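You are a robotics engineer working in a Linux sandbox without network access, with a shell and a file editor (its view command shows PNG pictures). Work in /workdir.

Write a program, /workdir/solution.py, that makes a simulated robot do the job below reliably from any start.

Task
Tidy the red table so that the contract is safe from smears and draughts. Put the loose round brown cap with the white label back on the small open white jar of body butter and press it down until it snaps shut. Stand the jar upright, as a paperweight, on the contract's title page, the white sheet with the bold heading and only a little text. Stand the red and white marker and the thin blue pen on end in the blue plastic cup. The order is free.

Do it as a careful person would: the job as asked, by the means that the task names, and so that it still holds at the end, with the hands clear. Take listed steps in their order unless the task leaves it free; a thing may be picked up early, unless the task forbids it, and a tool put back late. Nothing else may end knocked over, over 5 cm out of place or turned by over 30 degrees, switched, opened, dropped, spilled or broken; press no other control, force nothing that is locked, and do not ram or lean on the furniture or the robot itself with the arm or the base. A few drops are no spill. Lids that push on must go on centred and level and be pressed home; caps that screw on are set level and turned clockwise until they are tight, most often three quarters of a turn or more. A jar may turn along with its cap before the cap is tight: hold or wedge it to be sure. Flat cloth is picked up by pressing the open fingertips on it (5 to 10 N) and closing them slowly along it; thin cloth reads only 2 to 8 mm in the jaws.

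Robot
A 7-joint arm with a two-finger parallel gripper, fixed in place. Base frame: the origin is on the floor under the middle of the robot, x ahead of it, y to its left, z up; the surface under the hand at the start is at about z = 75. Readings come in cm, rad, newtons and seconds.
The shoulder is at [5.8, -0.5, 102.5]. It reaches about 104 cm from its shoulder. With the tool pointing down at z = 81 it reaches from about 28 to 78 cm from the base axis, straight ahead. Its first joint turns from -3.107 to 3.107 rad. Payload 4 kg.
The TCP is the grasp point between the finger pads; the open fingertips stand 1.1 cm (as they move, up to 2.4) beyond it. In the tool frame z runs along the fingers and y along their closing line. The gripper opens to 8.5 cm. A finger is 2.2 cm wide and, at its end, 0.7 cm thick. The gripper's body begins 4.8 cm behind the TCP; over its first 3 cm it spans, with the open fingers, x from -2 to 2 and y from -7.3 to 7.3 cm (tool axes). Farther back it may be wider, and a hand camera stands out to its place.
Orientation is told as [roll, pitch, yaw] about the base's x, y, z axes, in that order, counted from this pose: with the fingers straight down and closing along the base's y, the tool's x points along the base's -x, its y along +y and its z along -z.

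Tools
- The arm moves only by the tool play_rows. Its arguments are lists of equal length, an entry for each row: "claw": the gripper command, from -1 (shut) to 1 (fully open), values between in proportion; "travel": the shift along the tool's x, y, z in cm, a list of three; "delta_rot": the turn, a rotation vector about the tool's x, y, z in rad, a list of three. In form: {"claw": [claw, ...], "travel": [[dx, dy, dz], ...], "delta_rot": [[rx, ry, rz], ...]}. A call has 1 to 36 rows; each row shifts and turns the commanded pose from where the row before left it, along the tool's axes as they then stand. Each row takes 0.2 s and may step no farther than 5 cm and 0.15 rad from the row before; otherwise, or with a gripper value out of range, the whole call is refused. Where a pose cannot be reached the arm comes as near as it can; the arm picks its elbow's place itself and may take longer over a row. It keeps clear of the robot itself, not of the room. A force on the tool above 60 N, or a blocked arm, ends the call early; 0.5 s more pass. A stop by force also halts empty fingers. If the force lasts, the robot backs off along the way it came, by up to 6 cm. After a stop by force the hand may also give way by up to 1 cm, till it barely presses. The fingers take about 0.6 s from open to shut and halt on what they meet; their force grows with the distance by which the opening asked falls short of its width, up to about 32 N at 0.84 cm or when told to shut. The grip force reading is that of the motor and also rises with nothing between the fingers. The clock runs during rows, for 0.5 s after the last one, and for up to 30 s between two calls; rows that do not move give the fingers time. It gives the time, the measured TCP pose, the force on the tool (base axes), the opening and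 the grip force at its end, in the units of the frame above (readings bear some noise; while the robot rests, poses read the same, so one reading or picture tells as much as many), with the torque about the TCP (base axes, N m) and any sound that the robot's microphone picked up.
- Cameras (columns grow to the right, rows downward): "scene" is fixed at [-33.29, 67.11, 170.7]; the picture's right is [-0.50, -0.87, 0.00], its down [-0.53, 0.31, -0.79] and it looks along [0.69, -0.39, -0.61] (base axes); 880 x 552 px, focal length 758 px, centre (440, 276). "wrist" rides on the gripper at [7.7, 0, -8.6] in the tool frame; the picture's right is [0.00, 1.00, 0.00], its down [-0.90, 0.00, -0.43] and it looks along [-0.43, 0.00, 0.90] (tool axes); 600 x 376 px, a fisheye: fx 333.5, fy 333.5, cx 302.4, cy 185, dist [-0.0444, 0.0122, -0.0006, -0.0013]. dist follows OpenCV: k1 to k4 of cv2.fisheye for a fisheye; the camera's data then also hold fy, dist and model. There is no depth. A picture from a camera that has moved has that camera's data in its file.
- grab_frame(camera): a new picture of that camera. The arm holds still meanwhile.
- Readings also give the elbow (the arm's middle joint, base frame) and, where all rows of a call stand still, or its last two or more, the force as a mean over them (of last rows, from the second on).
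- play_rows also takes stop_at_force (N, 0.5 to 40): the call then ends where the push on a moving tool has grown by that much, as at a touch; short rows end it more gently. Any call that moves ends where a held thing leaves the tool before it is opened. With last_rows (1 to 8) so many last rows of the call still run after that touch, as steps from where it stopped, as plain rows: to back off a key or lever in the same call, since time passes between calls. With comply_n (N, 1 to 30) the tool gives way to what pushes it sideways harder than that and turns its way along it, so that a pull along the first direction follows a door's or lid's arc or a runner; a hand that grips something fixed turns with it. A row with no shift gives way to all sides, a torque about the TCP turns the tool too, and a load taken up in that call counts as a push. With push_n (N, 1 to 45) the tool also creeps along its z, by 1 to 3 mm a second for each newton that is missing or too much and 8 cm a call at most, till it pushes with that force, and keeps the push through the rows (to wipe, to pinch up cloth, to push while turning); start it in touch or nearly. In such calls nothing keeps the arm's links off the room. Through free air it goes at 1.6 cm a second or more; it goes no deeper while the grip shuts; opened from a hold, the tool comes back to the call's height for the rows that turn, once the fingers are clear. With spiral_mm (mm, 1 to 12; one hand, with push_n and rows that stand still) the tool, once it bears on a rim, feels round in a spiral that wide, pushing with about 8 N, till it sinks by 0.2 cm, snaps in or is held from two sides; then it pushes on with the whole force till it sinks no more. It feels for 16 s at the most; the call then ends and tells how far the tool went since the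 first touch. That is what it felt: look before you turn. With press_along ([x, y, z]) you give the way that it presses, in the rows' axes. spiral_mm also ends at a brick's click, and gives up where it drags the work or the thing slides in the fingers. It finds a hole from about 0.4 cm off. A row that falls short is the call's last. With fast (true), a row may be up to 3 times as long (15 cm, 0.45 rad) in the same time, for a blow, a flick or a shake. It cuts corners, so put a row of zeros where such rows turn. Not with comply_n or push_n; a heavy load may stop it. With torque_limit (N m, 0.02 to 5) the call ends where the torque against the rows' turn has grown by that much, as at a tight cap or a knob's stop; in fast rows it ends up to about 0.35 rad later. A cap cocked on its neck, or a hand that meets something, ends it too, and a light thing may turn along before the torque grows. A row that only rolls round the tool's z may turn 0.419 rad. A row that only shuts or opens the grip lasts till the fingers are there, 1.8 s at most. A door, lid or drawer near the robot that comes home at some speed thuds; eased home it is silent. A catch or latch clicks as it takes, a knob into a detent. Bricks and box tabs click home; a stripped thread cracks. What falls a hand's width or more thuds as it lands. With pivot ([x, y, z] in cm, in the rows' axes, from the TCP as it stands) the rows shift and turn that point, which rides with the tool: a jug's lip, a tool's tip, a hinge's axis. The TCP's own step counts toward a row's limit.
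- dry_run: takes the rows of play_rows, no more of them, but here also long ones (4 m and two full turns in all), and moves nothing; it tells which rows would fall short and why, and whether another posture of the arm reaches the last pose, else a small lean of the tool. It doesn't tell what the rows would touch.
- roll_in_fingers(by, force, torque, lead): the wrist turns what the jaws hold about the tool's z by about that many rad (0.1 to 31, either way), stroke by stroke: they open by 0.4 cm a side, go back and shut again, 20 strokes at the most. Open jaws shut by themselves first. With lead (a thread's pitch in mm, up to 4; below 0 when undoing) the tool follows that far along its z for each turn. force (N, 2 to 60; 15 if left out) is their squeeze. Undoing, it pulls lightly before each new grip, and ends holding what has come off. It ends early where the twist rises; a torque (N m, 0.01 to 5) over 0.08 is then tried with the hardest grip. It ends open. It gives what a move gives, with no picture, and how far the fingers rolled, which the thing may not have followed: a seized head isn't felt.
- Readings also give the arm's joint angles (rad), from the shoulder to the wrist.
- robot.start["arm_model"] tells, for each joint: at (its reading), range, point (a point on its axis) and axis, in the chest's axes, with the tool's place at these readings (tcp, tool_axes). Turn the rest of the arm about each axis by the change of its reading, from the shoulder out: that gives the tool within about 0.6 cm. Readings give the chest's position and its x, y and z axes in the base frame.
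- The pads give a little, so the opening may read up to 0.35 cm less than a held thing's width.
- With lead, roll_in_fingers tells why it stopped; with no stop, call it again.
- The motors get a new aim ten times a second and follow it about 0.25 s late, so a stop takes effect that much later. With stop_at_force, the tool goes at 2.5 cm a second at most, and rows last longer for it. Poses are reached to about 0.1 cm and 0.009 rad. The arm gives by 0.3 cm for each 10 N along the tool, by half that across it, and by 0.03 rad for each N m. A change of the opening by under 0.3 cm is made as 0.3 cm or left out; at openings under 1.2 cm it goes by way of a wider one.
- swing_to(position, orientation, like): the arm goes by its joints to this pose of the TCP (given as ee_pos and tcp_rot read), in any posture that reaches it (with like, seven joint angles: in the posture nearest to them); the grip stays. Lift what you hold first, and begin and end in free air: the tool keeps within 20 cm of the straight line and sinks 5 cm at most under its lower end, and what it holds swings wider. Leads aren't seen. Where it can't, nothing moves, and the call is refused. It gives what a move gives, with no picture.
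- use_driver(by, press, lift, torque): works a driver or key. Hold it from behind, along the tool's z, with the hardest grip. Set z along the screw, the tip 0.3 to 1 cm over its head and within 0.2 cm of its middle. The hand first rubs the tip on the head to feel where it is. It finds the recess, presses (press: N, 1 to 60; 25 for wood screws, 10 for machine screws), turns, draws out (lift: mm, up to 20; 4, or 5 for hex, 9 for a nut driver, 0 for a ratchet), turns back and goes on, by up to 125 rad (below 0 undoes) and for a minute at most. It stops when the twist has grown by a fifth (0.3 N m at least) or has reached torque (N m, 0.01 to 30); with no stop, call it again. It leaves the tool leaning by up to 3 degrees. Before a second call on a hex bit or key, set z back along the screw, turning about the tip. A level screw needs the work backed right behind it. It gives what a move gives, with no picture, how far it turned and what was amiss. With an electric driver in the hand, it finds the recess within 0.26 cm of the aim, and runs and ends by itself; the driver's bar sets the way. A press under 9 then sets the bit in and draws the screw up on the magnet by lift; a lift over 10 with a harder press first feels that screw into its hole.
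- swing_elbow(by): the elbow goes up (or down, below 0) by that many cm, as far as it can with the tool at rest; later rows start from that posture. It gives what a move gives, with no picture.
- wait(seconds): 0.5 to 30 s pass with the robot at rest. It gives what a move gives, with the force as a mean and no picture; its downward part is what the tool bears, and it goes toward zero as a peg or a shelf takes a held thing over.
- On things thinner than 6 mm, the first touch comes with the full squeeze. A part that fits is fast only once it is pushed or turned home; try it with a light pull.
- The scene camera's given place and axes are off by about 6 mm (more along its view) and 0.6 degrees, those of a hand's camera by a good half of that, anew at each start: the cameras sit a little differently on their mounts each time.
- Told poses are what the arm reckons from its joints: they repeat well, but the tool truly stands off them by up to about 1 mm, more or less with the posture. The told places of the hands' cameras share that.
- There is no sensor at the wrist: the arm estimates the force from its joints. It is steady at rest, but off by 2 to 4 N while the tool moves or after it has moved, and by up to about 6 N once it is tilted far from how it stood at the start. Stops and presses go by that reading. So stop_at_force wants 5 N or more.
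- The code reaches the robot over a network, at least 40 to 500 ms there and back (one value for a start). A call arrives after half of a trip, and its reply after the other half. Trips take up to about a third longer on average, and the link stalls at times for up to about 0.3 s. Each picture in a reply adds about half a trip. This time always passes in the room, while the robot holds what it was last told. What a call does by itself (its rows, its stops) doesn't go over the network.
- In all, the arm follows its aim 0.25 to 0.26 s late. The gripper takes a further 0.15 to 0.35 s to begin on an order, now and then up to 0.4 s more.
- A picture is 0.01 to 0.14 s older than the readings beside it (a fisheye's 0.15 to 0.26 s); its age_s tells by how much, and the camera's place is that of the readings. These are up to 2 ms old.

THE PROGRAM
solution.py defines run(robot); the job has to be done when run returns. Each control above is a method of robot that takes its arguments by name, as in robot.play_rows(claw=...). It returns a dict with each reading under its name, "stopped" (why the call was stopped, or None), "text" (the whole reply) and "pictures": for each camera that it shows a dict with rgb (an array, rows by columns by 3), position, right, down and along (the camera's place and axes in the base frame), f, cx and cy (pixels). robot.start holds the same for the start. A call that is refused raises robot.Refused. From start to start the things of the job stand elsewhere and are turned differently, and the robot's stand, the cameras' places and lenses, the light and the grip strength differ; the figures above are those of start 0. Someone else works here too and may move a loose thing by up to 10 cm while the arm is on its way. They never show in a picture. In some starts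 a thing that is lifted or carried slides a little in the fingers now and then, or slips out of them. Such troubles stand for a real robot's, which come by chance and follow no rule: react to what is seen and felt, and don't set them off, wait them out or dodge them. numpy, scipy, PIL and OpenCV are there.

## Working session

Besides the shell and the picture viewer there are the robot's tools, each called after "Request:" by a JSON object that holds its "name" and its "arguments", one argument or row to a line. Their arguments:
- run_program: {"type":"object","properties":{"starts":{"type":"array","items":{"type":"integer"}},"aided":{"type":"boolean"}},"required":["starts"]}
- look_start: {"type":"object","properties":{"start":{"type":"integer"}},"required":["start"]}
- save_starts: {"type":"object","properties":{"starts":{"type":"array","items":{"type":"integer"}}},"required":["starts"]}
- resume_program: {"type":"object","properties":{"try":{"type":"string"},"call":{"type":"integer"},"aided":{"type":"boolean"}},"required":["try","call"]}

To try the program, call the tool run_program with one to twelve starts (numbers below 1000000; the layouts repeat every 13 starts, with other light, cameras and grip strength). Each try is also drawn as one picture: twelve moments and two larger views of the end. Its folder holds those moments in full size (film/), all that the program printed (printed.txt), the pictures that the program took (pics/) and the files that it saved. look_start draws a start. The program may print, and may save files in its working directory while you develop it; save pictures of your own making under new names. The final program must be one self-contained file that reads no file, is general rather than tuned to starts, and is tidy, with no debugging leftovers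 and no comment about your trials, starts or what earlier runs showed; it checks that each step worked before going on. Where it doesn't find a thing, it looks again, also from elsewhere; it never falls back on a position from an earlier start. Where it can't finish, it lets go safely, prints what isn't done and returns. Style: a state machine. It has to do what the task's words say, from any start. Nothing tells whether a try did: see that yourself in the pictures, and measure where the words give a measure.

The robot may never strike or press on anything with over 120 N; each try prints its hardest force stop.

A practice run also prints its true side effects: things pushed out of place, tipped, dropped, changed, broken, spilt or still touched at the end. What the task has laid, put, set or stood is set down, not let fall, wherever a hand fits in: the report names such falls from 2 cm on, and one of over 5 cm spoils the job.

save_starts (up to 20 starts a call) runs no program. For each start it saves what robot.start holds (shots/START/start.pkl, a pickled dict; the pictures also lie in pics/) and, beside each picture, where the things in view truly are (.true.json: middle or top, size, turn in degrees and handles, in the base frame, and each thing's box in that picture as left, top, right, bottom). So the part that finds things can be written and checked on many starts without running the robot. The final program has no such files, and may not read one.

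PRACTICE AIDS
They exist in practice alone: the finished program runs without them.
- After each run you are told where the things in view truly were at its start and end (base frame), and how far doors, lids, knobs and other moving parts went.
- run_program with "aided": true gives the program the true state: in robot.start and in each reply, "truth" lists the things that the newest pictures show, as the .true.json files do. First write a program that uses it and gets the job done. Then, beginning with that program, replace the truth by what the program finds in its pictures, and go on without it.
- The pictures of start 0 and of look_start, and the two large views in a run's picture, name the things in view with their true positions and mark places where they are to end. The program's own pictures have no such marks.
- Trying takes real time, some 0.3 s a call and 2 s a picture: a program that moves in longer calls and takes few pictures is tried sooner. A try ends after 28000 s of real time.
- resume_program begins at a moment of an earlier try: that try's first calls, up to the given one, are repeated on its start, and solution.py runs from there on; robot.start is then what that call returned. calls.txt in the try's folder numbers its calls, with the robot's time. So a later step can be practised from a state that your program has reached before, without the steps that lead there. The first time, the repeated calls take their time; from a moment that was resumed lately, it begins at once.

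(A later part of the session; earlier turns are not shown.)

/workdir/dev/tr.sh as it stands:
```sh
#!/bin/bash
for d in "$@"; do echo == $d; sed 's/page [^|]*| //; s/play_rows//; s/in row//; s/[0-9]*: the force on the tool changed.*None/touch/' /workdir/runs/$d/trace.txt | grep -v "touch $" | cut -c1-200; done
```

Request:
{"name": "run_program", "arguments": {
  "starts": [0,1,2,3,4,5,6,7],
  "aided": true
}}

```text
start 0: the program ran to its end; ended at 329 s after 174 calls; force stops 0; side effects: none; picture: runs/026_start0/film.png
truly, at the start (base frame, cm): body butter jar middle [51.4, 16.7, 77.5], turned 169.0 degrees; title contract sheet middle [60.2, 53.5, 75.1], its own corners [[57.9, 35.5, 75.1], [76.4, 45.3, 75.1], [62.5, 71.5, 75.1], [44.0, 61.7, 75.0]], 100% lying open; marker pen middle [65.0, -2.8, 75.9], turned -74.0 degrees; cup blue top [67.1, 12.2, 75.9], turned -47.0 degrees; pen middle [55.5, -7.9, 75.4], turned 101.0 degrees; plain toilet roll middle [69.0, -31.0, 79.9], turned 0.0 degrees; plain toilet roll middle [70.0, -19.0, 79.9], turned -150.0 degrees; plain toilet roll middle [81.0, -32.0, 79.9], turned 70.0 degrees; jar cap middle [47.0, -1.0, 75.5], turned 0.0 degrees; plain toilet roll middle [82.0, -19.5, 79.9], turned -80.0 degrees; roll wrapper turntable middle [79.0, -54.0, 80.7], turned to 0.0 degrees (shut 0.0, open 360.0)
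truly, at the end (base frame, cm): body butter jar middle [51.1, 16.5, 77.5], turned 169.0 degrees; title contract sheet middle [60.2, 53.5, 75.1], its own corners [[57.9, 35.5, 75.1], [76.4, 45.3, 75.1], [62.5, 71.5, 75.1], [44.0, 61.7, 75.0]], 100% lying open; marker pen middle [65.0, -2.8, 75.9], turned -74.0 degrees; cup blue top [67.1, 12.2, 75.9], turned -47.0 degrees; pen middle [55.5, -7.9, 75.4], turned 101.0 degrees; jar cap middle [51.1, 16.5, 79.8], turned 75.0 degrees; plastic cup middle [67.1, 12.2, 78.8], turned -47.0 degrees; wrapped toilet roll middle [83.0, 5.0, 79.9], turned -15.0 degrees; mirror middle [45.8, 36.8, 76.1], turned 22.0 degrees; tissue strip middle [87.0, 31.5, 75.0], its own corners [[72.2, 26.1, 75.0], [102.2, 27.1, 75.0], [101.8, 36.9, 75.0], [71.8, 35.9, 75.0]], 100% lying open; wrapped toilet roll middle [95.0, 19.0, 79.9], turned -40.0 degrees; wrapped toilet roll middle [95.0, 7.0, 79.9], turned -65.0 degrees; middle contract sheet middle [60.6, 53.7, 75.1], its own corners [[57.0, 35.9, 75.1], [76.2, 44.4, 75.1], [64.2, 71.5, 75.0], [45.0, 63.0, 75.0]], 100% lying open; last contract sheet middle [61.2, 54.0, 75.0], its own corners [[60.5, 35.8, 75.0], [78.1, 47.3, 75.0], [61.9, 72.2, 75.0], [44.3, 60.7, 75.0]], 100% lying open; plain toilet roll middle [70.0, -19.0, 79.9], turned -150.0 degrees
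truly, parts that move: roll wrapper turntable turns from 0 (shut) to 360 (open) degrees: 0 at the start, 0 to 0 on the way, 0 at the end
fault offset
PRESS_CAP: the cap did not snap
end 174 328.8 cpu 24

start 1: the program ran to its end; ended at 191 s after 116 calls; force stops 0; side effects: none; picture: runs/026_start1/film.png
truly, at the start (base frame, cm): body butter jar middle [70.0, 19.7, 77.5], turned -165.0 degrees; title contract sheet middle [65.2, 53.5, 75.1], its own corners [[62.9, 35.5, 75.1], [81.4, 45.3, 75.1], [67.5, 71.5, 75.1], [49.0, 61.7, 75.0]], 100% lying open; marker pen middle [72.4, -2.0, 75.9], turned 81.0 degrees; cup blue top [61.7, -0.7, 75.9], turned 6.0 degrees; pen middle [58.8, -12.8, 75.4], turned 14.0 degrees; jar cap middle [52.0, -1.0, 75.5], turned 0.0 degrees; plastic cup middle [61.7, -0.7, 78.8], turned 6.0 degrees; mirror middle [50.8, 36.8, 76.1], turned 22.0 degrees
truly, at the end (base frame, cm): body butter jar middle [57.3, 15.6, 77.5], turned -165.0 degrees; title contract sheet middle [65.2, 53.5, 75.1], its own corners [[62.9, 35.5, 75.1], [81.4, 45.3, 75.1], [67.5, 71.5, 75.1], [49.0, 61.7, 75.0]], 100% lying open; marker pen middle [72.4, -2.0, 75.9], turned 81.0 degrees; cup blue top [61.7, -0.7, 75.9], turned 6.0 degrees; pen middle [58.8, -12.8, 75.4], turned 14.0 degrees; jar cap middle [57.3, 15.6, 79.8], turned 24.0 degrees; plastic cup middle [61.7, -0.7, 78.8], turned 6.0 degrees; wrapped toilet roll middle [88.0, 5.0, 79.9], turned -15.0 degrees; plain toilet roll middle [75.0, -19.0, 79.9], turned -150.0 degrees; mirror middle [50.8, 36.8, 76.1], turned 22.0 degrees; plain toilet roll middle [87.0, -19.5, 79.9], turned -80.0 degrees
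truly, parts that move: roll wrapper turntable turns from 0 (shut) to 360 (open) degrees: 0 at the start, 0 to 0 on the way, 0 at the end
fault deaf
PRESS_CAP: the cap did not snap
end 116 191.2 cpu 18

start 2: the program ran to its end; ended at 189 s after 118 calls; force stops 0; side effects: none; picture: runs/026_start2/film.png
truly, at the start (base frame, cm): body butter jar middle [58.8, 6.7, 77.5], turned -154.0 degrees; title contract sheet middle [65.2, 48.5, 75.1], its own corners [[62.9, 30.5, 75.1], [81.4, 40.3, 75.1], [67.5, 66.5, 75.1], [49.0, 56.7, 75.0]], 100% lying open; marker pen middle [75.6, -6.0, 75.9], turned -99.0 degrees; cup blue top [82.1, 17.4, 75.9], turned -6.0 degrees; pen middle [56.0, -41.5, 75.4], turned 37.0 degrees; mirror middle [50.8, 31.8, 76.1], turned 22.0 degrees; middle contract sheet middle [65.6, 48.7, 75.1], its own corners [[62.0, 30.9, 75.1], [81.2, 39.4, 75.1], [69.2, 66.5, 75.0], [50.0, 58.0, 75.0]], 100% lying open; last contract sheet middle [66.2, 49.0, 75.0], its own corners [[65.5, 30.8, 75.0], [83.1, 42.3, 75.0], [66.9, 67.2, 75.0], [49.3, 55.7, 75.0]], 100% lying open; jar cap middle [52.0, -6.0, 75.5], turned 0.0 degrees
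truly, at the end (base frame, cm): body butter jar middle [58.7, 6.7, 77.5], turned -154.0 degrees; title contract sheet middle [65.2, 48.5, 75.1], its own corners [[62.9, 30.5, 75.1], [81.4, 40.3, 75.1], [67.5, 66.5, 75.1], [49.0, 56.7, 75.0]], 100% lying open; marker pen middle [75.6, -6.0, 75.9], turned -99.0 degrees; cup blue top [82.1, 17.4, 75.9], turned -6.0 degrees; pen middle [56.0, -41.5, 75.4], turned 37.0 degrees; plastic cup middle [82.1, 17.4, 78.8], turned -6.0 degrees; tissue strip middle [92.0, 26.5, 75.0], its own corners [[77.2, 21.1, 75.0], [107.2, 22.1, 75.0], [106.8, 31.9, 75.0], [76.8, 30.9, 75.0]], 100% lying open; wrapped toilet roll middle [100.0, 14.0, 79.9], turned -40.0 degrees; jar cap middle [58.7, 6.7, 79.8], turned -8.0 degrees; wrapped toilet roll middle [88.0, 0.0, 79.9], turned -15.0 degrees; mirror middle [50.8, 31.8, 76.1], turned 22.0 degrees; middle contract sheet middle [65.6, 48.7, 75.1], its own corners [[62.0, 30.9, 75.1], [81.2, 39.4, 75.1], [69.2, 66.5, 75.0], [50.0, 58.0, 75.0]], 100% lying open; last contract sheet middle [66.2, 49.0, 75.0], its own corners [[65.5, 30.8, 75.0], [83.1, 42.3, 75.0], [66.9, 67.2, 75.0], [49.3, 55.7, 75.0]], 100% lying open; wrapped toilet roll middle [100.0, 2.0, 79.9], turned -65.0 degrees
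fault tap
end 118 188.6 cpu 17

start 3: the program ran to its end; ended at 598 s after 346 calls; force stops 0; side effects: none; picture: runs/026_start3/film.png
truly, at the start (base frame, cm): body butter jar middle [40.0, 11.9, 77.5], turned 136.0 degrees; title contract sheet middle [60.2, 48.5, 75.1], its own corners [[57.9, 30.5, 75.1], [76.4, 40.3, 75.1], [62.5, 66.5, 75.1], [44.0, 56.7, 75.0]], 100% lying open; marker pen middle [61.3, -6.5, 75.9], turned 1.0 degrees; pen middle [53.5, -40.1, 75.4], turned -9.0 degrees; jar cap middle [47.0, -6.0, 75.5], turned 0.0 degrees; plain toilet roll middle [70.0, -24.0, 79.9], turned -150.0 degrees; plastic cup middle [61.9, 3.3, 78.8], turned -150.0 degrees; plain toilet roll middle [69.0, -36.0, 79.9], turned 0.0 degrees
truly, at the end (base frame, cm): body butter jar middle [40.0, 11.7, 77.5], turned 136.0 degrees; title contract sheet middle [60.2, 48.5, 75.1], its own corners [[57.9, 30.5, 75.1], [76.4, 40.3, 75.1], [62.5, 66.5, 75.1], [44.0, 56.7, 75.0]], 100% lying open; marker pen middle [61.3, -6.5, 75.9], turned 1.0 degrees; cup blue top [61.9, 3.3, 75.9], turned -150.0 degrees; pen middle [53.5, -40.1, 75.4], turned -9.0 degrees; plastic cup middle [61.9, 3.3, 78.8], turned -150.0 degrees; jar cap middle [40.0, 11.7, 79.8], turned 161.0 degrees; wrapped toilet roll middle [83.0, 0.0, 79.9], turned -15.0 degrees; mirror middle [45.8, 31.8, 76.1], turned 22.0 degrees; tissue strip middle [87.0, 26.5, 75.0], its own corners [[72.2, 21.1, 75.0], [102.2, 22.1, 75.0], [101.8, 31.9, 75.0], [71.8, 30.9, 75.0]], 100% lying open; wrapped toilet roll middle [95.0, 14.0, 79.9], turned -40.0 degrees; plain toilet roll middle [70.0, -24.0, 79.9], turned -150.0 degrees; wrapped toilet roll middle [95.0, 2.0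, 79.9], turned -65.0 degrees
truly, parts that move: roll wrapper turntable turns from 0 (shut) to 360 (open) degrees: 0 at the start, 0 to 0 on the way, 0 at the end
fault loose
FIT_CAP: the thing slipped out of the fingers
FIT_CAP: the cap did not come to lie on the jar
PRESS_CAP: the cap did not snap
end 346 597.9 cpu 50

start 4: the program ran to its end; ended at 440 s after 274 calls; force stops 0; side effects: none; picture: runs/026_start4/film.png
truly, at the start (base frame, cm): body butter jar middle [66.6, 22.7, 77.5], turned 86.0 degrees; title contract sheet middle [60.2, 58.5, 75.1], its own corners [[57.9, 40.5, 75.1], [76.4, 50.3, 75.1], [62.5, 76.5, 75.1], [44.0, 66.7, 75.0]], 100% lying open; marker pen middle [68.3, 10.0, 75.9], turned -76.0 degrees; cup blue top [57.5, 8.6, 75.9], turned -72.0 degrees; pen middle [41.2, -17.2, 75.4], turned -68.0 degrees; plain toilet roll middle [70.0, -14.0, 79.9], turned -150.0 degrees; plain toilet roll middle [69.0, -26.0, 79.9], turned 0.0 degrees; jar cap middle [47.0, 4.0, 75.5], turned 0.0 degrees; plastic cup middle [57.5, 8.6, 78.8], turned -72.0 degrees; plain toilet roll middle [82.0, -14.5, 79.9], turned -80.0 degrees; plain toilet roll middle [81.0, -27.0, 79.9], turned 70.0 degrees
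truly, at the end (base frame, cm): body butter jar middle [66.6, 22.6, 77.5], turned 84.0 degrees; title contract sheet middle [60.2, 58.5, 75.1], its own corners [[57.9, 40.5, 75.1], [76.4, 50.3, 75.1], [62.5, 76.5, 75.1], [44.0, 66.7, 75.0]], 100% lying open; marker pen middle [68.3, 10.0, 75.9], turned -76.0 degrees; cup blue top [57.5, 8.6, 75.9], turned -72.0 degrees; pen middle [41.2, -17.2, 75.4], turned -68.0 degrees; plastic cup middle [57.5, 8.6, 78.8], turned -72.0 degrees; jar cap middle [66.6, 22.6, 79.8], turned -104.0 degrees; mirror middle [45.8, 41.8, 76.1], turned 22.0 degrees; wrapped toilet roll middle [83.0, 10.0, 79.9], turned -15.0 degrees; plain toilet roll middle [70.0, -14.0, 79.9], turned -150.0 degrees
truly, parts that move: roll wrapper turntable turns from 0 (shut) to 360 (open) degrees: 0 at the start, 0 to 0 on the way, 0 at the end; roll wrapper crank turns from 0 (shut) to 360 (open) degrees: 0 at the start, 0 to 0 on the way, 0 at the end
fault letgo
FIT_CAP: the thing slipped out of the fingers
FIT_CAP: injected
FIT_CAP: the cap does not lie level in the fingers
end 274 440.0 cpu 42

start 5: the program ran to its end; ended at 480 s after 287 calls; force stops 0; side effects: none; picture: runs/026_start5/film.png
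truly, at the start (base frame, cm): body butter jar middle [59.5, -1.0, 77.5], turned 111.0 degrees; title contract sheet middle [55.2, 53.5, 75.1], its own corners [[52.9, 35.5, 75.1], [71.4, 45.3, 75.1], [57.5, 71.5, 75.1], [39.0, 61.7, 75.0]], 100% lying open; marker pen middle [74.7, -7.6, 75.9], turned 4.0 degrees; cup blue top [60.8, 20.0, 75.9], turned 75.0 degrees; pen middle [44.7, -37.0, 75.4], turned -84.0 degrees; plain toilet roll middle [65.0, -19.0, 79.9], turned -150.0 degrees; jar cap middle [42.0, -1.0, 75.5], turned 0.0 degrees; wrapped toilet roll middle [78.0, 5.0, 79.9], turned -15.0 degrees; plastic cup middle [60.8, 20.0, 78.8], turned 75.0 degrees; plain toilet roll middle [77.0, -19.5, 79.9], turned -80.0 degrees; plain toilet roll middle [64.0, -31.0, 79.9], turned 0.0 degrees; plain toilet roll middle [76.0, -32.0, 79.9], turned 70.0 degrees; wrapped toilet roll middle [90.0, -5.0, 79.9], turned -90.0 degrees; wrapped toilet roll middle [90.0, 7.0, 79.9], turned -65.0 degrees; plain toilet roll middle [90.0, -19.0, 79.9], turned -10.0 degrees
truly, at the end (base frame, cm): body butter jar middle [56.3, 53.6, 77.5], turned 156.0 degrees; title contract sheet middle [55.2, 53.5, 75.1], its own corners [[52.9, 35.5, 75.1], [71.4, 45.3, 75.1], [57.5, 71.5, 75.1], [39.0, 61.7, 75.0]], 100% lying open; marker pen middle [59.9, 21.5, 82.6], turned 75.0 degrees; pen middle [44.7, -37.0, 75.4], turned -84.0 degrees; plastic cup middle [60.8, 20.1, 78.8], turned 75.0 degrees; mirror middle [40.8, 36.8, 76.1], turned 22.0 degrees; jar cap middle [56.3, 53.6, 79.9], turned 46.0 degrees; middle contract sheet middle [55.6, 53.7, 75.1], its own corners [[52.0, 35.9, 75.1], [71.2, 44.4, 75.1], [59.2, 71.5, 75.0], [40.0, 63.0, 75.0]], 100% lying open;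 last contract sheet middle [56.2, 54.0, 75.0], its own corners [[55.5, 35.8, 75.0], [73.1, 47.3, 75.0], [56.9, 72.2, 75.0], [39.3, 60.7, 75.0]], 100% lying open; tissue strip middle [82.0, 31.5, 75.0], its own corners [[67.2, 26.1, 75.0], [97.2, 27.1, 75.0], [96.8, 36.9, 75.0], [66.8, 35.9, 75.0]], 100% lying open; wrapped toilet roll middle [78.0, 5.0, 79.9], turned -15.0 degrees; wrapped toilet roll middle [90.0, 19.0, 79.9], turned -40.0 degrees
truly, parts that move: roll wrapper turntable turns from 0 (shut) to 360 (open) degrees: 0 at the start, 0 to 0 on the way, 0 at the end
fault letgopen
STAND_PEN: injected
end 287 479.8 cpu 40

start 6: the program ran to its end; ended at 294 s after 177 calls; force stops 0; side effects: none; picture: runs/026_start6/film.png
truly, at the start (base frame, cm): body butter jar middle [52.4, -5.1, 77.5], turned 14.0 degrees; title contract sheet middle [55.2, 53.5, 75.1], its own corners [[52.9, 35.5, 75.1], [71.4, 45.3, 75.1], [57.5, 71.5, 75.1], [39.0, 61.7, 75.0]], 100% lying open; marker pen middle [58.4, 5.1, 75.9], turned -145.0 degrees; cup blue top [71.1, 25.7, 75.9], turned 27.0 degrees; pen middle [50.4, -35.5, 75.4], turned -44.0 degrees; jar cap middle [42.0, -1.0, 75.5], turned 0.0 degrees; mirror middle [40.8, 36.8, 76.1], turned 22.0 degrees; plastic cup middle [71.1, 25.7, 78.8], turned 27.0 degrees
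truly, at the end (base frame, cm): body butter jar middle [52.3, -5.1, 77.5], turned 13.0 degrees; title contract sheet middle [55.2, 53.5, 75.1], its own corners [[52.9, 35.5, 75.1], [71.4, 45.3, 75.1], [57.5, 71.5, 75.1], [39.0, 61.7, 75.0]], 100% lying open; marker pen middle [58.4, 5.1, 75.9], turned -145.0 degrees; cup blue top [71.1, 25.7, 75.9], turned 27.0 degrees; pen middle [50.4, -35.5, 75.4], turned -44.0 degrees; plastic cup middle [71.1, 25.7, 78.8], turned 27.0 degrees; tissue strip middle [82.0, 31.5, 75.0], its own corners [[67.2, 26.1, 75.0], [97.2, 27.1, 75.0], [96.8, 36.9, 75.0], [66.8, 35.9, 75.0]], 100% lying open; wrapped toilet roll middle [90.0, 19.0, 79.9], turned -40.0 degrees; middle contract sheet middle [55.6, 53.7, 75.1], its own corners [[52.0, 35.9, 75.1], [71.2, 44.4, 75.1], [59.2, 71.5, 75.0], [40.0, 63.0, 75.0]], 100% lying open; last contract sheet middle [56.2, 54.0, 75.0], its own corners [[55.5, 35.8, 75.0], [73.1, 47.3, 75.0], [56.9, 72.2, 75.0], [39.3, 60.7, 75.0]], 100% lying open; mirror middle [40.8, 36.8, 76.1], turned 22.0 degrees; wrapped toilet roll middle [78.0, 5.0, 79.9], turned -15.0 degrees; wrapped toilet roll middle [90.0, 7.0, 79.9], turned -65.0 degrees; jar cap middle [52.3, -5.1, 79.8], turned -16.0 degrees
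truly, parts that move: roll wrapper turntable turns from 0 (shut) to 360 (open) degrees: 0 at the start, 0 to 0 on the way, 0 at the end
fault bigoffset
PRESS_CAP: the cap did not snap
end 177 294.2 cpu 26

start 7: the program ran to its end; ended at 394 s after 218 calls; force stops 0; side effects: none; picture: runs/026_start7/film.png
truly, at the start (base frame, cm): body butter jar middle [49.9, 6.2, 77.5], turned -132.0 degrees; title contract sheet middle [55.2, 48.5, 75.1], its own corners [[52.9, 30.5, 75.1], [71.4, 40.3, 75.1], [57.5, 66.5, 75.1], [39.0, 56.7, 75.0]], 100% lying open; marker pen middle [62.9, -6.8, 75.9], turned 54.0 degrees; cup blue top [76.3, 19.2, 75.9], turned -49.0 degrees; pen middle [34.9, -28.7, 75.4], turned 18.0 degrees; mirror middle [40.8, 31.8, 76.1], turned 22.0 degrees; jar cap middle [42.0, -6.0, 75.5], turned 0.0 degrees; plastic cup middle [76.3, 19.2, 78.8], turned -49.0 degrees; wrapped toilet roll middle [78.0, 0.0, 79.9], turned -15.0 degrees
truly, at the end (base frame, cm): body butter jar middle [56.0, 49.0, 77.5], turned -13.0 degrees; title contract sheet middle [55.2, 48.5, 75.1], its own corners [[52.9, 30.5, 75.1], [71.4, 40.3, 75.1], [57.5, 66.5, 75.1], [39.0, 56.7, 75.0]], 100% lying open; marker pen middle [62.9, -6.8, 75.9], turned 54.0 degrees; cup blue top [76.3, 19.2, 75.9], turned -49.0 degrees; pen middle [34.9, -28.7, 75.4], turned 18.0 degrees; plastic cup middle [76.3, 19.2, 78.8], turned -49.0 degrees; tissue strip middle [82.0, 26.5, 75.0], its own corners [[67.2, 21.1, 75.0], [97.2, 22.1, 75.0], [96.8, 31.9, 75.0], [66.8, 30.9, 75.0]], 100% lying open; wrapped toilet roll middle [90.0, 14.0, 79.9], turned -40.0 degrees; wrapped toilet roll middle [78.0, 0.0, 79.9], turned -15.0 degrees;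 jar cap middle [56.0, 49.0, 79.9], turned 149.0 degrees; wrapped toilet roll middle [90.0, 2.0, 79.9], turned -65.0 degrees; last contract sheet middle [56.2, 49.0, 75.0], its own corners [[55.5, 30.8, 75.0], [73.1, 42.3, 75.0], [56.9, 67.2, 75.0], [39.3, 55.7, 75.0]], 100% lying open; middle contract sheet middle [55.6, 48.7, 75.1], its own corners [[52.0, 30.9, 75.1], [71.2, 39.4, 75.1], [59.2, 66.5, 75.0], [40.0, 58.0, 75.0]], 100% lying open; mirror middle [40.8, 31.8, 76.1], turned 22.0 degrees
truly, parts that move: roll wrapper turntable turns from 0 (shut) to 360 (open) degrees: 0 at the start, 0 to 0 on the way, 0 at the end
fault jartrouble
SET_JAR: injected
end 218 394.0 cpu 32
```

```bash
cd /workdir; for s in 0 1 2 3 4 5 6 7; do bash dev/tr.sh 026_start$s | grep -v "^      [0-9]" | sed 's/| cup[^|]*//; s/| pen[^-]*-/ -/; s/anchor.*az/az/' | cut -c1-150; done
```

```text
== 026_start0
!! fault offset
stock 48 96.8 cup 1.14 [67.14 12.3 ] | open jar 0.99 [51.48 16.78] | cap 0.97 [47.05 -0.99] | marker 0.95 [65.26 -2.65]  -7.7 ] -> TAKE_CAP cap
  grasp 58 cap w 7.21 g 31.3 z 76.74 lean 0.00 az -0 tilt 0.00 
   set_down 0.33
!! PRESS_CAP: the cap did not snap
   set_down 0.23
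stock 116 220.0 cup 1.14 [67.12 12.3 ] | open jar 1.00 [51.25 16.78] | cap 1.11 [44.72  5.52] | marker 0.96 [65.19 -2.58]  -7.84] -> TAKE_CAP cap
  grasp 126 cap w 7.21 g 31.9 z 76.73 lean 0.00 az 15 tilt 0.00 
   set_down 0.42
   call 135 270.9  [51.2, 16.8, 81.09] w 7.21 F [-2.3, 0.3, 13.4]  snap 
stock 174 328.8 shut jar 1.04 [51.18 16.64] | marker 0.96 [65.19 -2.58]  -7.77] -> END jar
!! end 174 328.8 cpu 24
== 026_start1
!! fault deaf
stock 49 87.2 cup 1.19 [61.58 -0.72] | open jar 1.03 [69.85 19.78] | cap 1.19 [51.92 -0.92] | marker 1.14 [72.11 -1.91]  -12.78] -> TAKE_CAP cap
  grasp 59 cap w 7.2 g 35.0 z 76.70 lean 0.00 az -0 tilt 0.00 
   set_down 0.15
   call 69 128.8  [69.96, 19.68, 80.91] w 7.11 F [-5.2, -0.2, 19.6]  snap 
!! PRESS_CAP: the cap did not snap
   set_down 4.23
stock 116 191.2 shut jar 1.20 [57.18 15.65] | marker 1.15 [72.11 -2.05]  -12.78] -> END jar
!! end 116 191.2 cpu 18
== 026_start2
!! fault tap
stock 50 84.1 cup 1.17 [82.07 17.48] | open jar 1.06 [58.75  6.74] | cap 1.05 [51.94 -5.81] | marker 1.06 [75.78 -5.88]  -41.56] -> TAKE_CAP cap
  grasp 61 cap w 7.2 g 22.9 z 76.76 lean 0.00 az -0 tilt 0.00 
   set_down 0.40
   set_down 0.33
   call 79 141.7  [58.8, 6.72, 82.66] w 0.0 F [-2.7, 0.2, 14.5]  snap 
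stock 118 188.6 shut jar 1.14 [58.68  6.88] | marker 1.08 [75.71 -5.81]  -41.56] -> END jar
!! end 118 188.6 cpu 17
== 026_start3
!! fault loose
stock 48 85.7 cup 1.18 [61.9   3.34] | open jar 1.01 [40.08 11.84] | cap 1.02 [47.05 -5.88] | marker 1.06 [61.38 -6.18]  -40.08] -> TAKE_CAP cap
  grasp 58 cap w 7.13 g 43.4 z 76.65 lean 0.00 az -15 tilt 0.00 
   call 59 111.3  [47.01, -6.02, 82.64] w 5.68 F [0.3, -0.8, -1.9]  6: the held thing left the tool; the commande None 
!! FIT_CAP: the thing slipped out of the fingers
stock 97 158.3 cup 1.18 [61.92  3.3 ] | open jar 1.01 [40.08 11.84] | cap 0.99 [46.84 -5.58] | marker 1.08 [61.31 -6.18]  -40.08] -> TAKE_CAP cap
  grasp 107 cap w 7.16 g 43.6 z 76.76 lean 0.00 az -30 tilt 0.00 
   set_down 1.06
!! FIT_CAP: the cap did not come to lie on the jar
   set_down 0.63
stock 163 262.1 cup 1.18 [61.95  3.28] | open jar 0.99 [40.15 11.77] | cap 1.03 [45.18 -0.62] | marker 1.07 [61.38 -6.18]  -40.08] -> TAKE_CAP cap
  grasp 173 cap w 7.16 g 44.1 z 76.73 lean 0.00 az -30 tilt 0.00 
   set_down -0.03
stock 219 357.7 shut jar 0.90 [39.87 11.84] | marker 1.08 [61.45 -6.18]  -40.08] -> TAKE_CAP cap
  grasp 229 cap w 7.1 g 43.8 z 79.93 lean 0.00 az 75 tilt 0.00 
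   set_down 0.05
!! PRESS_CAP: the cap did not snap
   set_down 1.10
stock 288 491.7 cup 1.18 [61.92  3.35] | open jar 1.00 [40.08 11.68] | cap 1.05 [45.64 -0.46] | marker 1.07 [61.38 -6.18]  -40.15] -> TAKE_CAP cap
  grasp 298 cap w 7.16 g 43.8 z 76.70 lean 0.00 az -105 tilt 0.00 
   set_down -0.05
   call 307 545.7  [39.99, 11.81, 81.02] w 7.16 F [-2.6, 0.2, 12.9]  snap 
stock 346 597.9 shut jar 0.91 [40.08 11.77] | marker 1.07 [61.38 -6.18]  -40.15] -> END jar
!! end 346 597.9 cpu 50
== 026_start4
!! fault letgo
stock 48 82.7 cup 1.10 [57.53  8.71] | open jar 0.83 [66.55 22.85] | cap 1.00 [47.05  4.02] | marker 1.06 [68.44 10.11]  -17.12] -> TAKE_CAP cap
  grasp 58 cap w 7.2 g 26.5 z 76.72 lean 0.00 az -0 tilt 0.00 
   call 60 108.3  [45.22, 11.94, 82.73] w 0.76 F [-0.7, 0.3, 0.4]  4: the held thing left the tool; the commande None 
!! FIT_CAP: the thing slipped out of the fingers
stock 98 154.1 cup 1.10 [57.49  8.65] | open jar 0.84 [66.55 22.85] | cap 0.96 [44.51  7.32] | marker 1.06 [68.44 10.11]  -17.26] -> TAKE_CAP cap
  grasp 108 cap w 7.16 g 26.6 z 76.68 lean 0.00 az 30 tilt 0.00 
!! FIT_CAP: injected
stock 153 244.4 cup 1.11 [57.57  8.66] | open jar 0.84 [66.55 22.78] | cap 0.85 [65.79 16.11] | marker 0.82 [68.21 10.09]  -17.12] -> TAKE_CAP cap
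  grasp 163 cap w 7.2 g 26.6 z 76.80 lean 0.10 az -105 tilt 0.00 
!! FIT_CAP: the cap does not lie level in the fingers
   set_down 0.01
stock 214 346.0 cup 1.10 [57.54  8.69] | open jar 0.83 [66.48 22.85] | cap 0.98 [52.91 22.04] | marker 1.07 [68.42 10.11]  -17.26] -> TAKE_CAP cap
  grasp 224 cap w 7.16 g 26.4 z 76.70 lean 0.00 az -45 tilt 0.00 
   set_down 0.27
   call 234 390.9  [66.75, 22.75, 81.02] w 7.16 F [-3.2, -0.7, 12.1]  snap 
stock 274 440.0 shut jar 0.95 [66.62 22.55] | marker 1.07 [68.44 10.11]  -17.12] -> END jar
!! end 274 440.0 cpu 42
== 026_start5
!! fault letgopen
stock 49 87.5 cup 1.15 [60.83 20.02] | open jar 1.05 [59.51 -1.06] | cap 0.84 [42.02 -0.99] | marker 1.11 [74.81 -7.38]  -36.92] -> TAKE_CAP cap
  grasp 60 cap w 7.2 g 33.9 z 76.68 lean 0.00 az -0 tilt 0.00 
   set_down -0.04
   call 69 135.4  [59.58, -1.06, 81.0] w 7.2 F [-2.0, 0.6, 13.9]  snap 
stock 108 182.1 shut jar 1.07 [59.44 -0.99] | marker 1.12 [74.81 -7.38]  -36.92] -> TAKE_JAR jar
  grasp 118 jar w 7.15 g 33.5 z 79.89 lean 0.35 az -0 tilt 0.00 
   set_down 0.03
stock 161 264.5 shut jar 1.03 [56.35 53.52] | marker 1.12 [74.81 -7.38]  -36.92] -> TAKE_PEN marker
   set_down 0.04
  grasp 173 marker w 1.68 g 33.5 z 77.57 lean 0.20 az -177 tilt 0.00 
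!! STAND_PEN: injected
stock 221 372.7 shut jar 1.03 [56.35 53.59] | marker 1.01 [55.24 10.62]  -36.92] -> TAKE_PEN marker
   set_down 0.04
   set_down 0.27
  grasp 237 marker w 1.68 g 33.5 z 77.78 lean 0.20 az 58 tilt 0.15 
   held 0.79 [-0.01  0.   -0.05]
   entry 0.91 [0.01 0.   0.05]
   set_down 0.00
stock 287 479.8 shut jar 1.03 [56.35 53.59] | marker 0.89 lean 4  -36.85] -> END pen
!! end 287 479.8 cpu 40
== 026_start6
!! fault bigoffset
stock 49 85.7 cup 1.16 [71.08 25.52] | open jar 1.05 [52.38 -5.12] | cap 0.97 [42.11 -1.06] | marker 1.11 [58.61  5.22]  -35.42] -> TAKE_CAP cap
  grasp 60 cap w 7.2 g 43.7 z 76.70 lean 0.00 az -0 tilt 0.00 
   set_down 0.42
!! PRESS_CAP: the cap did not snap
   set_down 0.03
stock 118 203.7 cup 1.16 [71.1  25.56] | open jar 1.06 [52.45 -5.05] | cap 1.05 [ 42.85 -14.42] | marker 1.12 [58.61  5.22]  -35.42] -> TAKE_CAP cap
  grasp 129 cap w 7.16 g 43.8 z 76.66 lean 0.00 az 45 tilt 0.00 
   set_down 0.38
   call 138 245.0  [52.33, -5.13, 81.02] w 7.16 F [-6.2, -0.2, 13.7]  snap 
stock 177 294.2 shut jar 1.12 [52.38 -5.12] | marker 1.12 [58.61  5.22]  -35.42] -> END jar
!! end 177 294.2 cpu 26
== 026_start7
!! fault jartrouble
stock 48 91.6 cup 1.15 [76.29 19.16] | open jar 1.03 [49.91  6.05] | cap 0.76 [42.11 -6.09] | marker 1.10 [62.72 -6.71]  -28.75] -> TAKE_CAP cap
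  grasp 59 cap w 7.12 g 37.2 z 76.75 lean 0.00 az -15 tilt 0.00 
   set_down -0.10
   call 68 142.9  [49.85, 6.27, 81.08] w 7.12 F [-3.2, -0.2, 14.6]  snap 
stock 107 198.1 shut jar 1.10 [49.75  6.21] | marker 1.12 [62.72 -6.64]  -28.68] -> TAKE_JAR jar
  grasp 118 jar w 7.08 g 37.9 z 79.95 lean 0.35 az 60 tilt 0.00 
!! SET_JAR: injected
   set_down 4.43
stock 164 293.7 shut jar 1.10 [50.14  5.98] | marker 1.12 [62.65 -6.71]  -28.68] -> TAKE_JAR jar
  grasp 175 jar w 7.16 g 37.5 z 80.00 lean 0.35 az -60 tilt 0.00 
   set_down 0.03
stock 218 394.0 shut jar 1.02 [55.91 48.88] | marker 1.11 [62.72 -6.71]  -28.75] -> END marker
!! end 218 394.0 cpu 32
```

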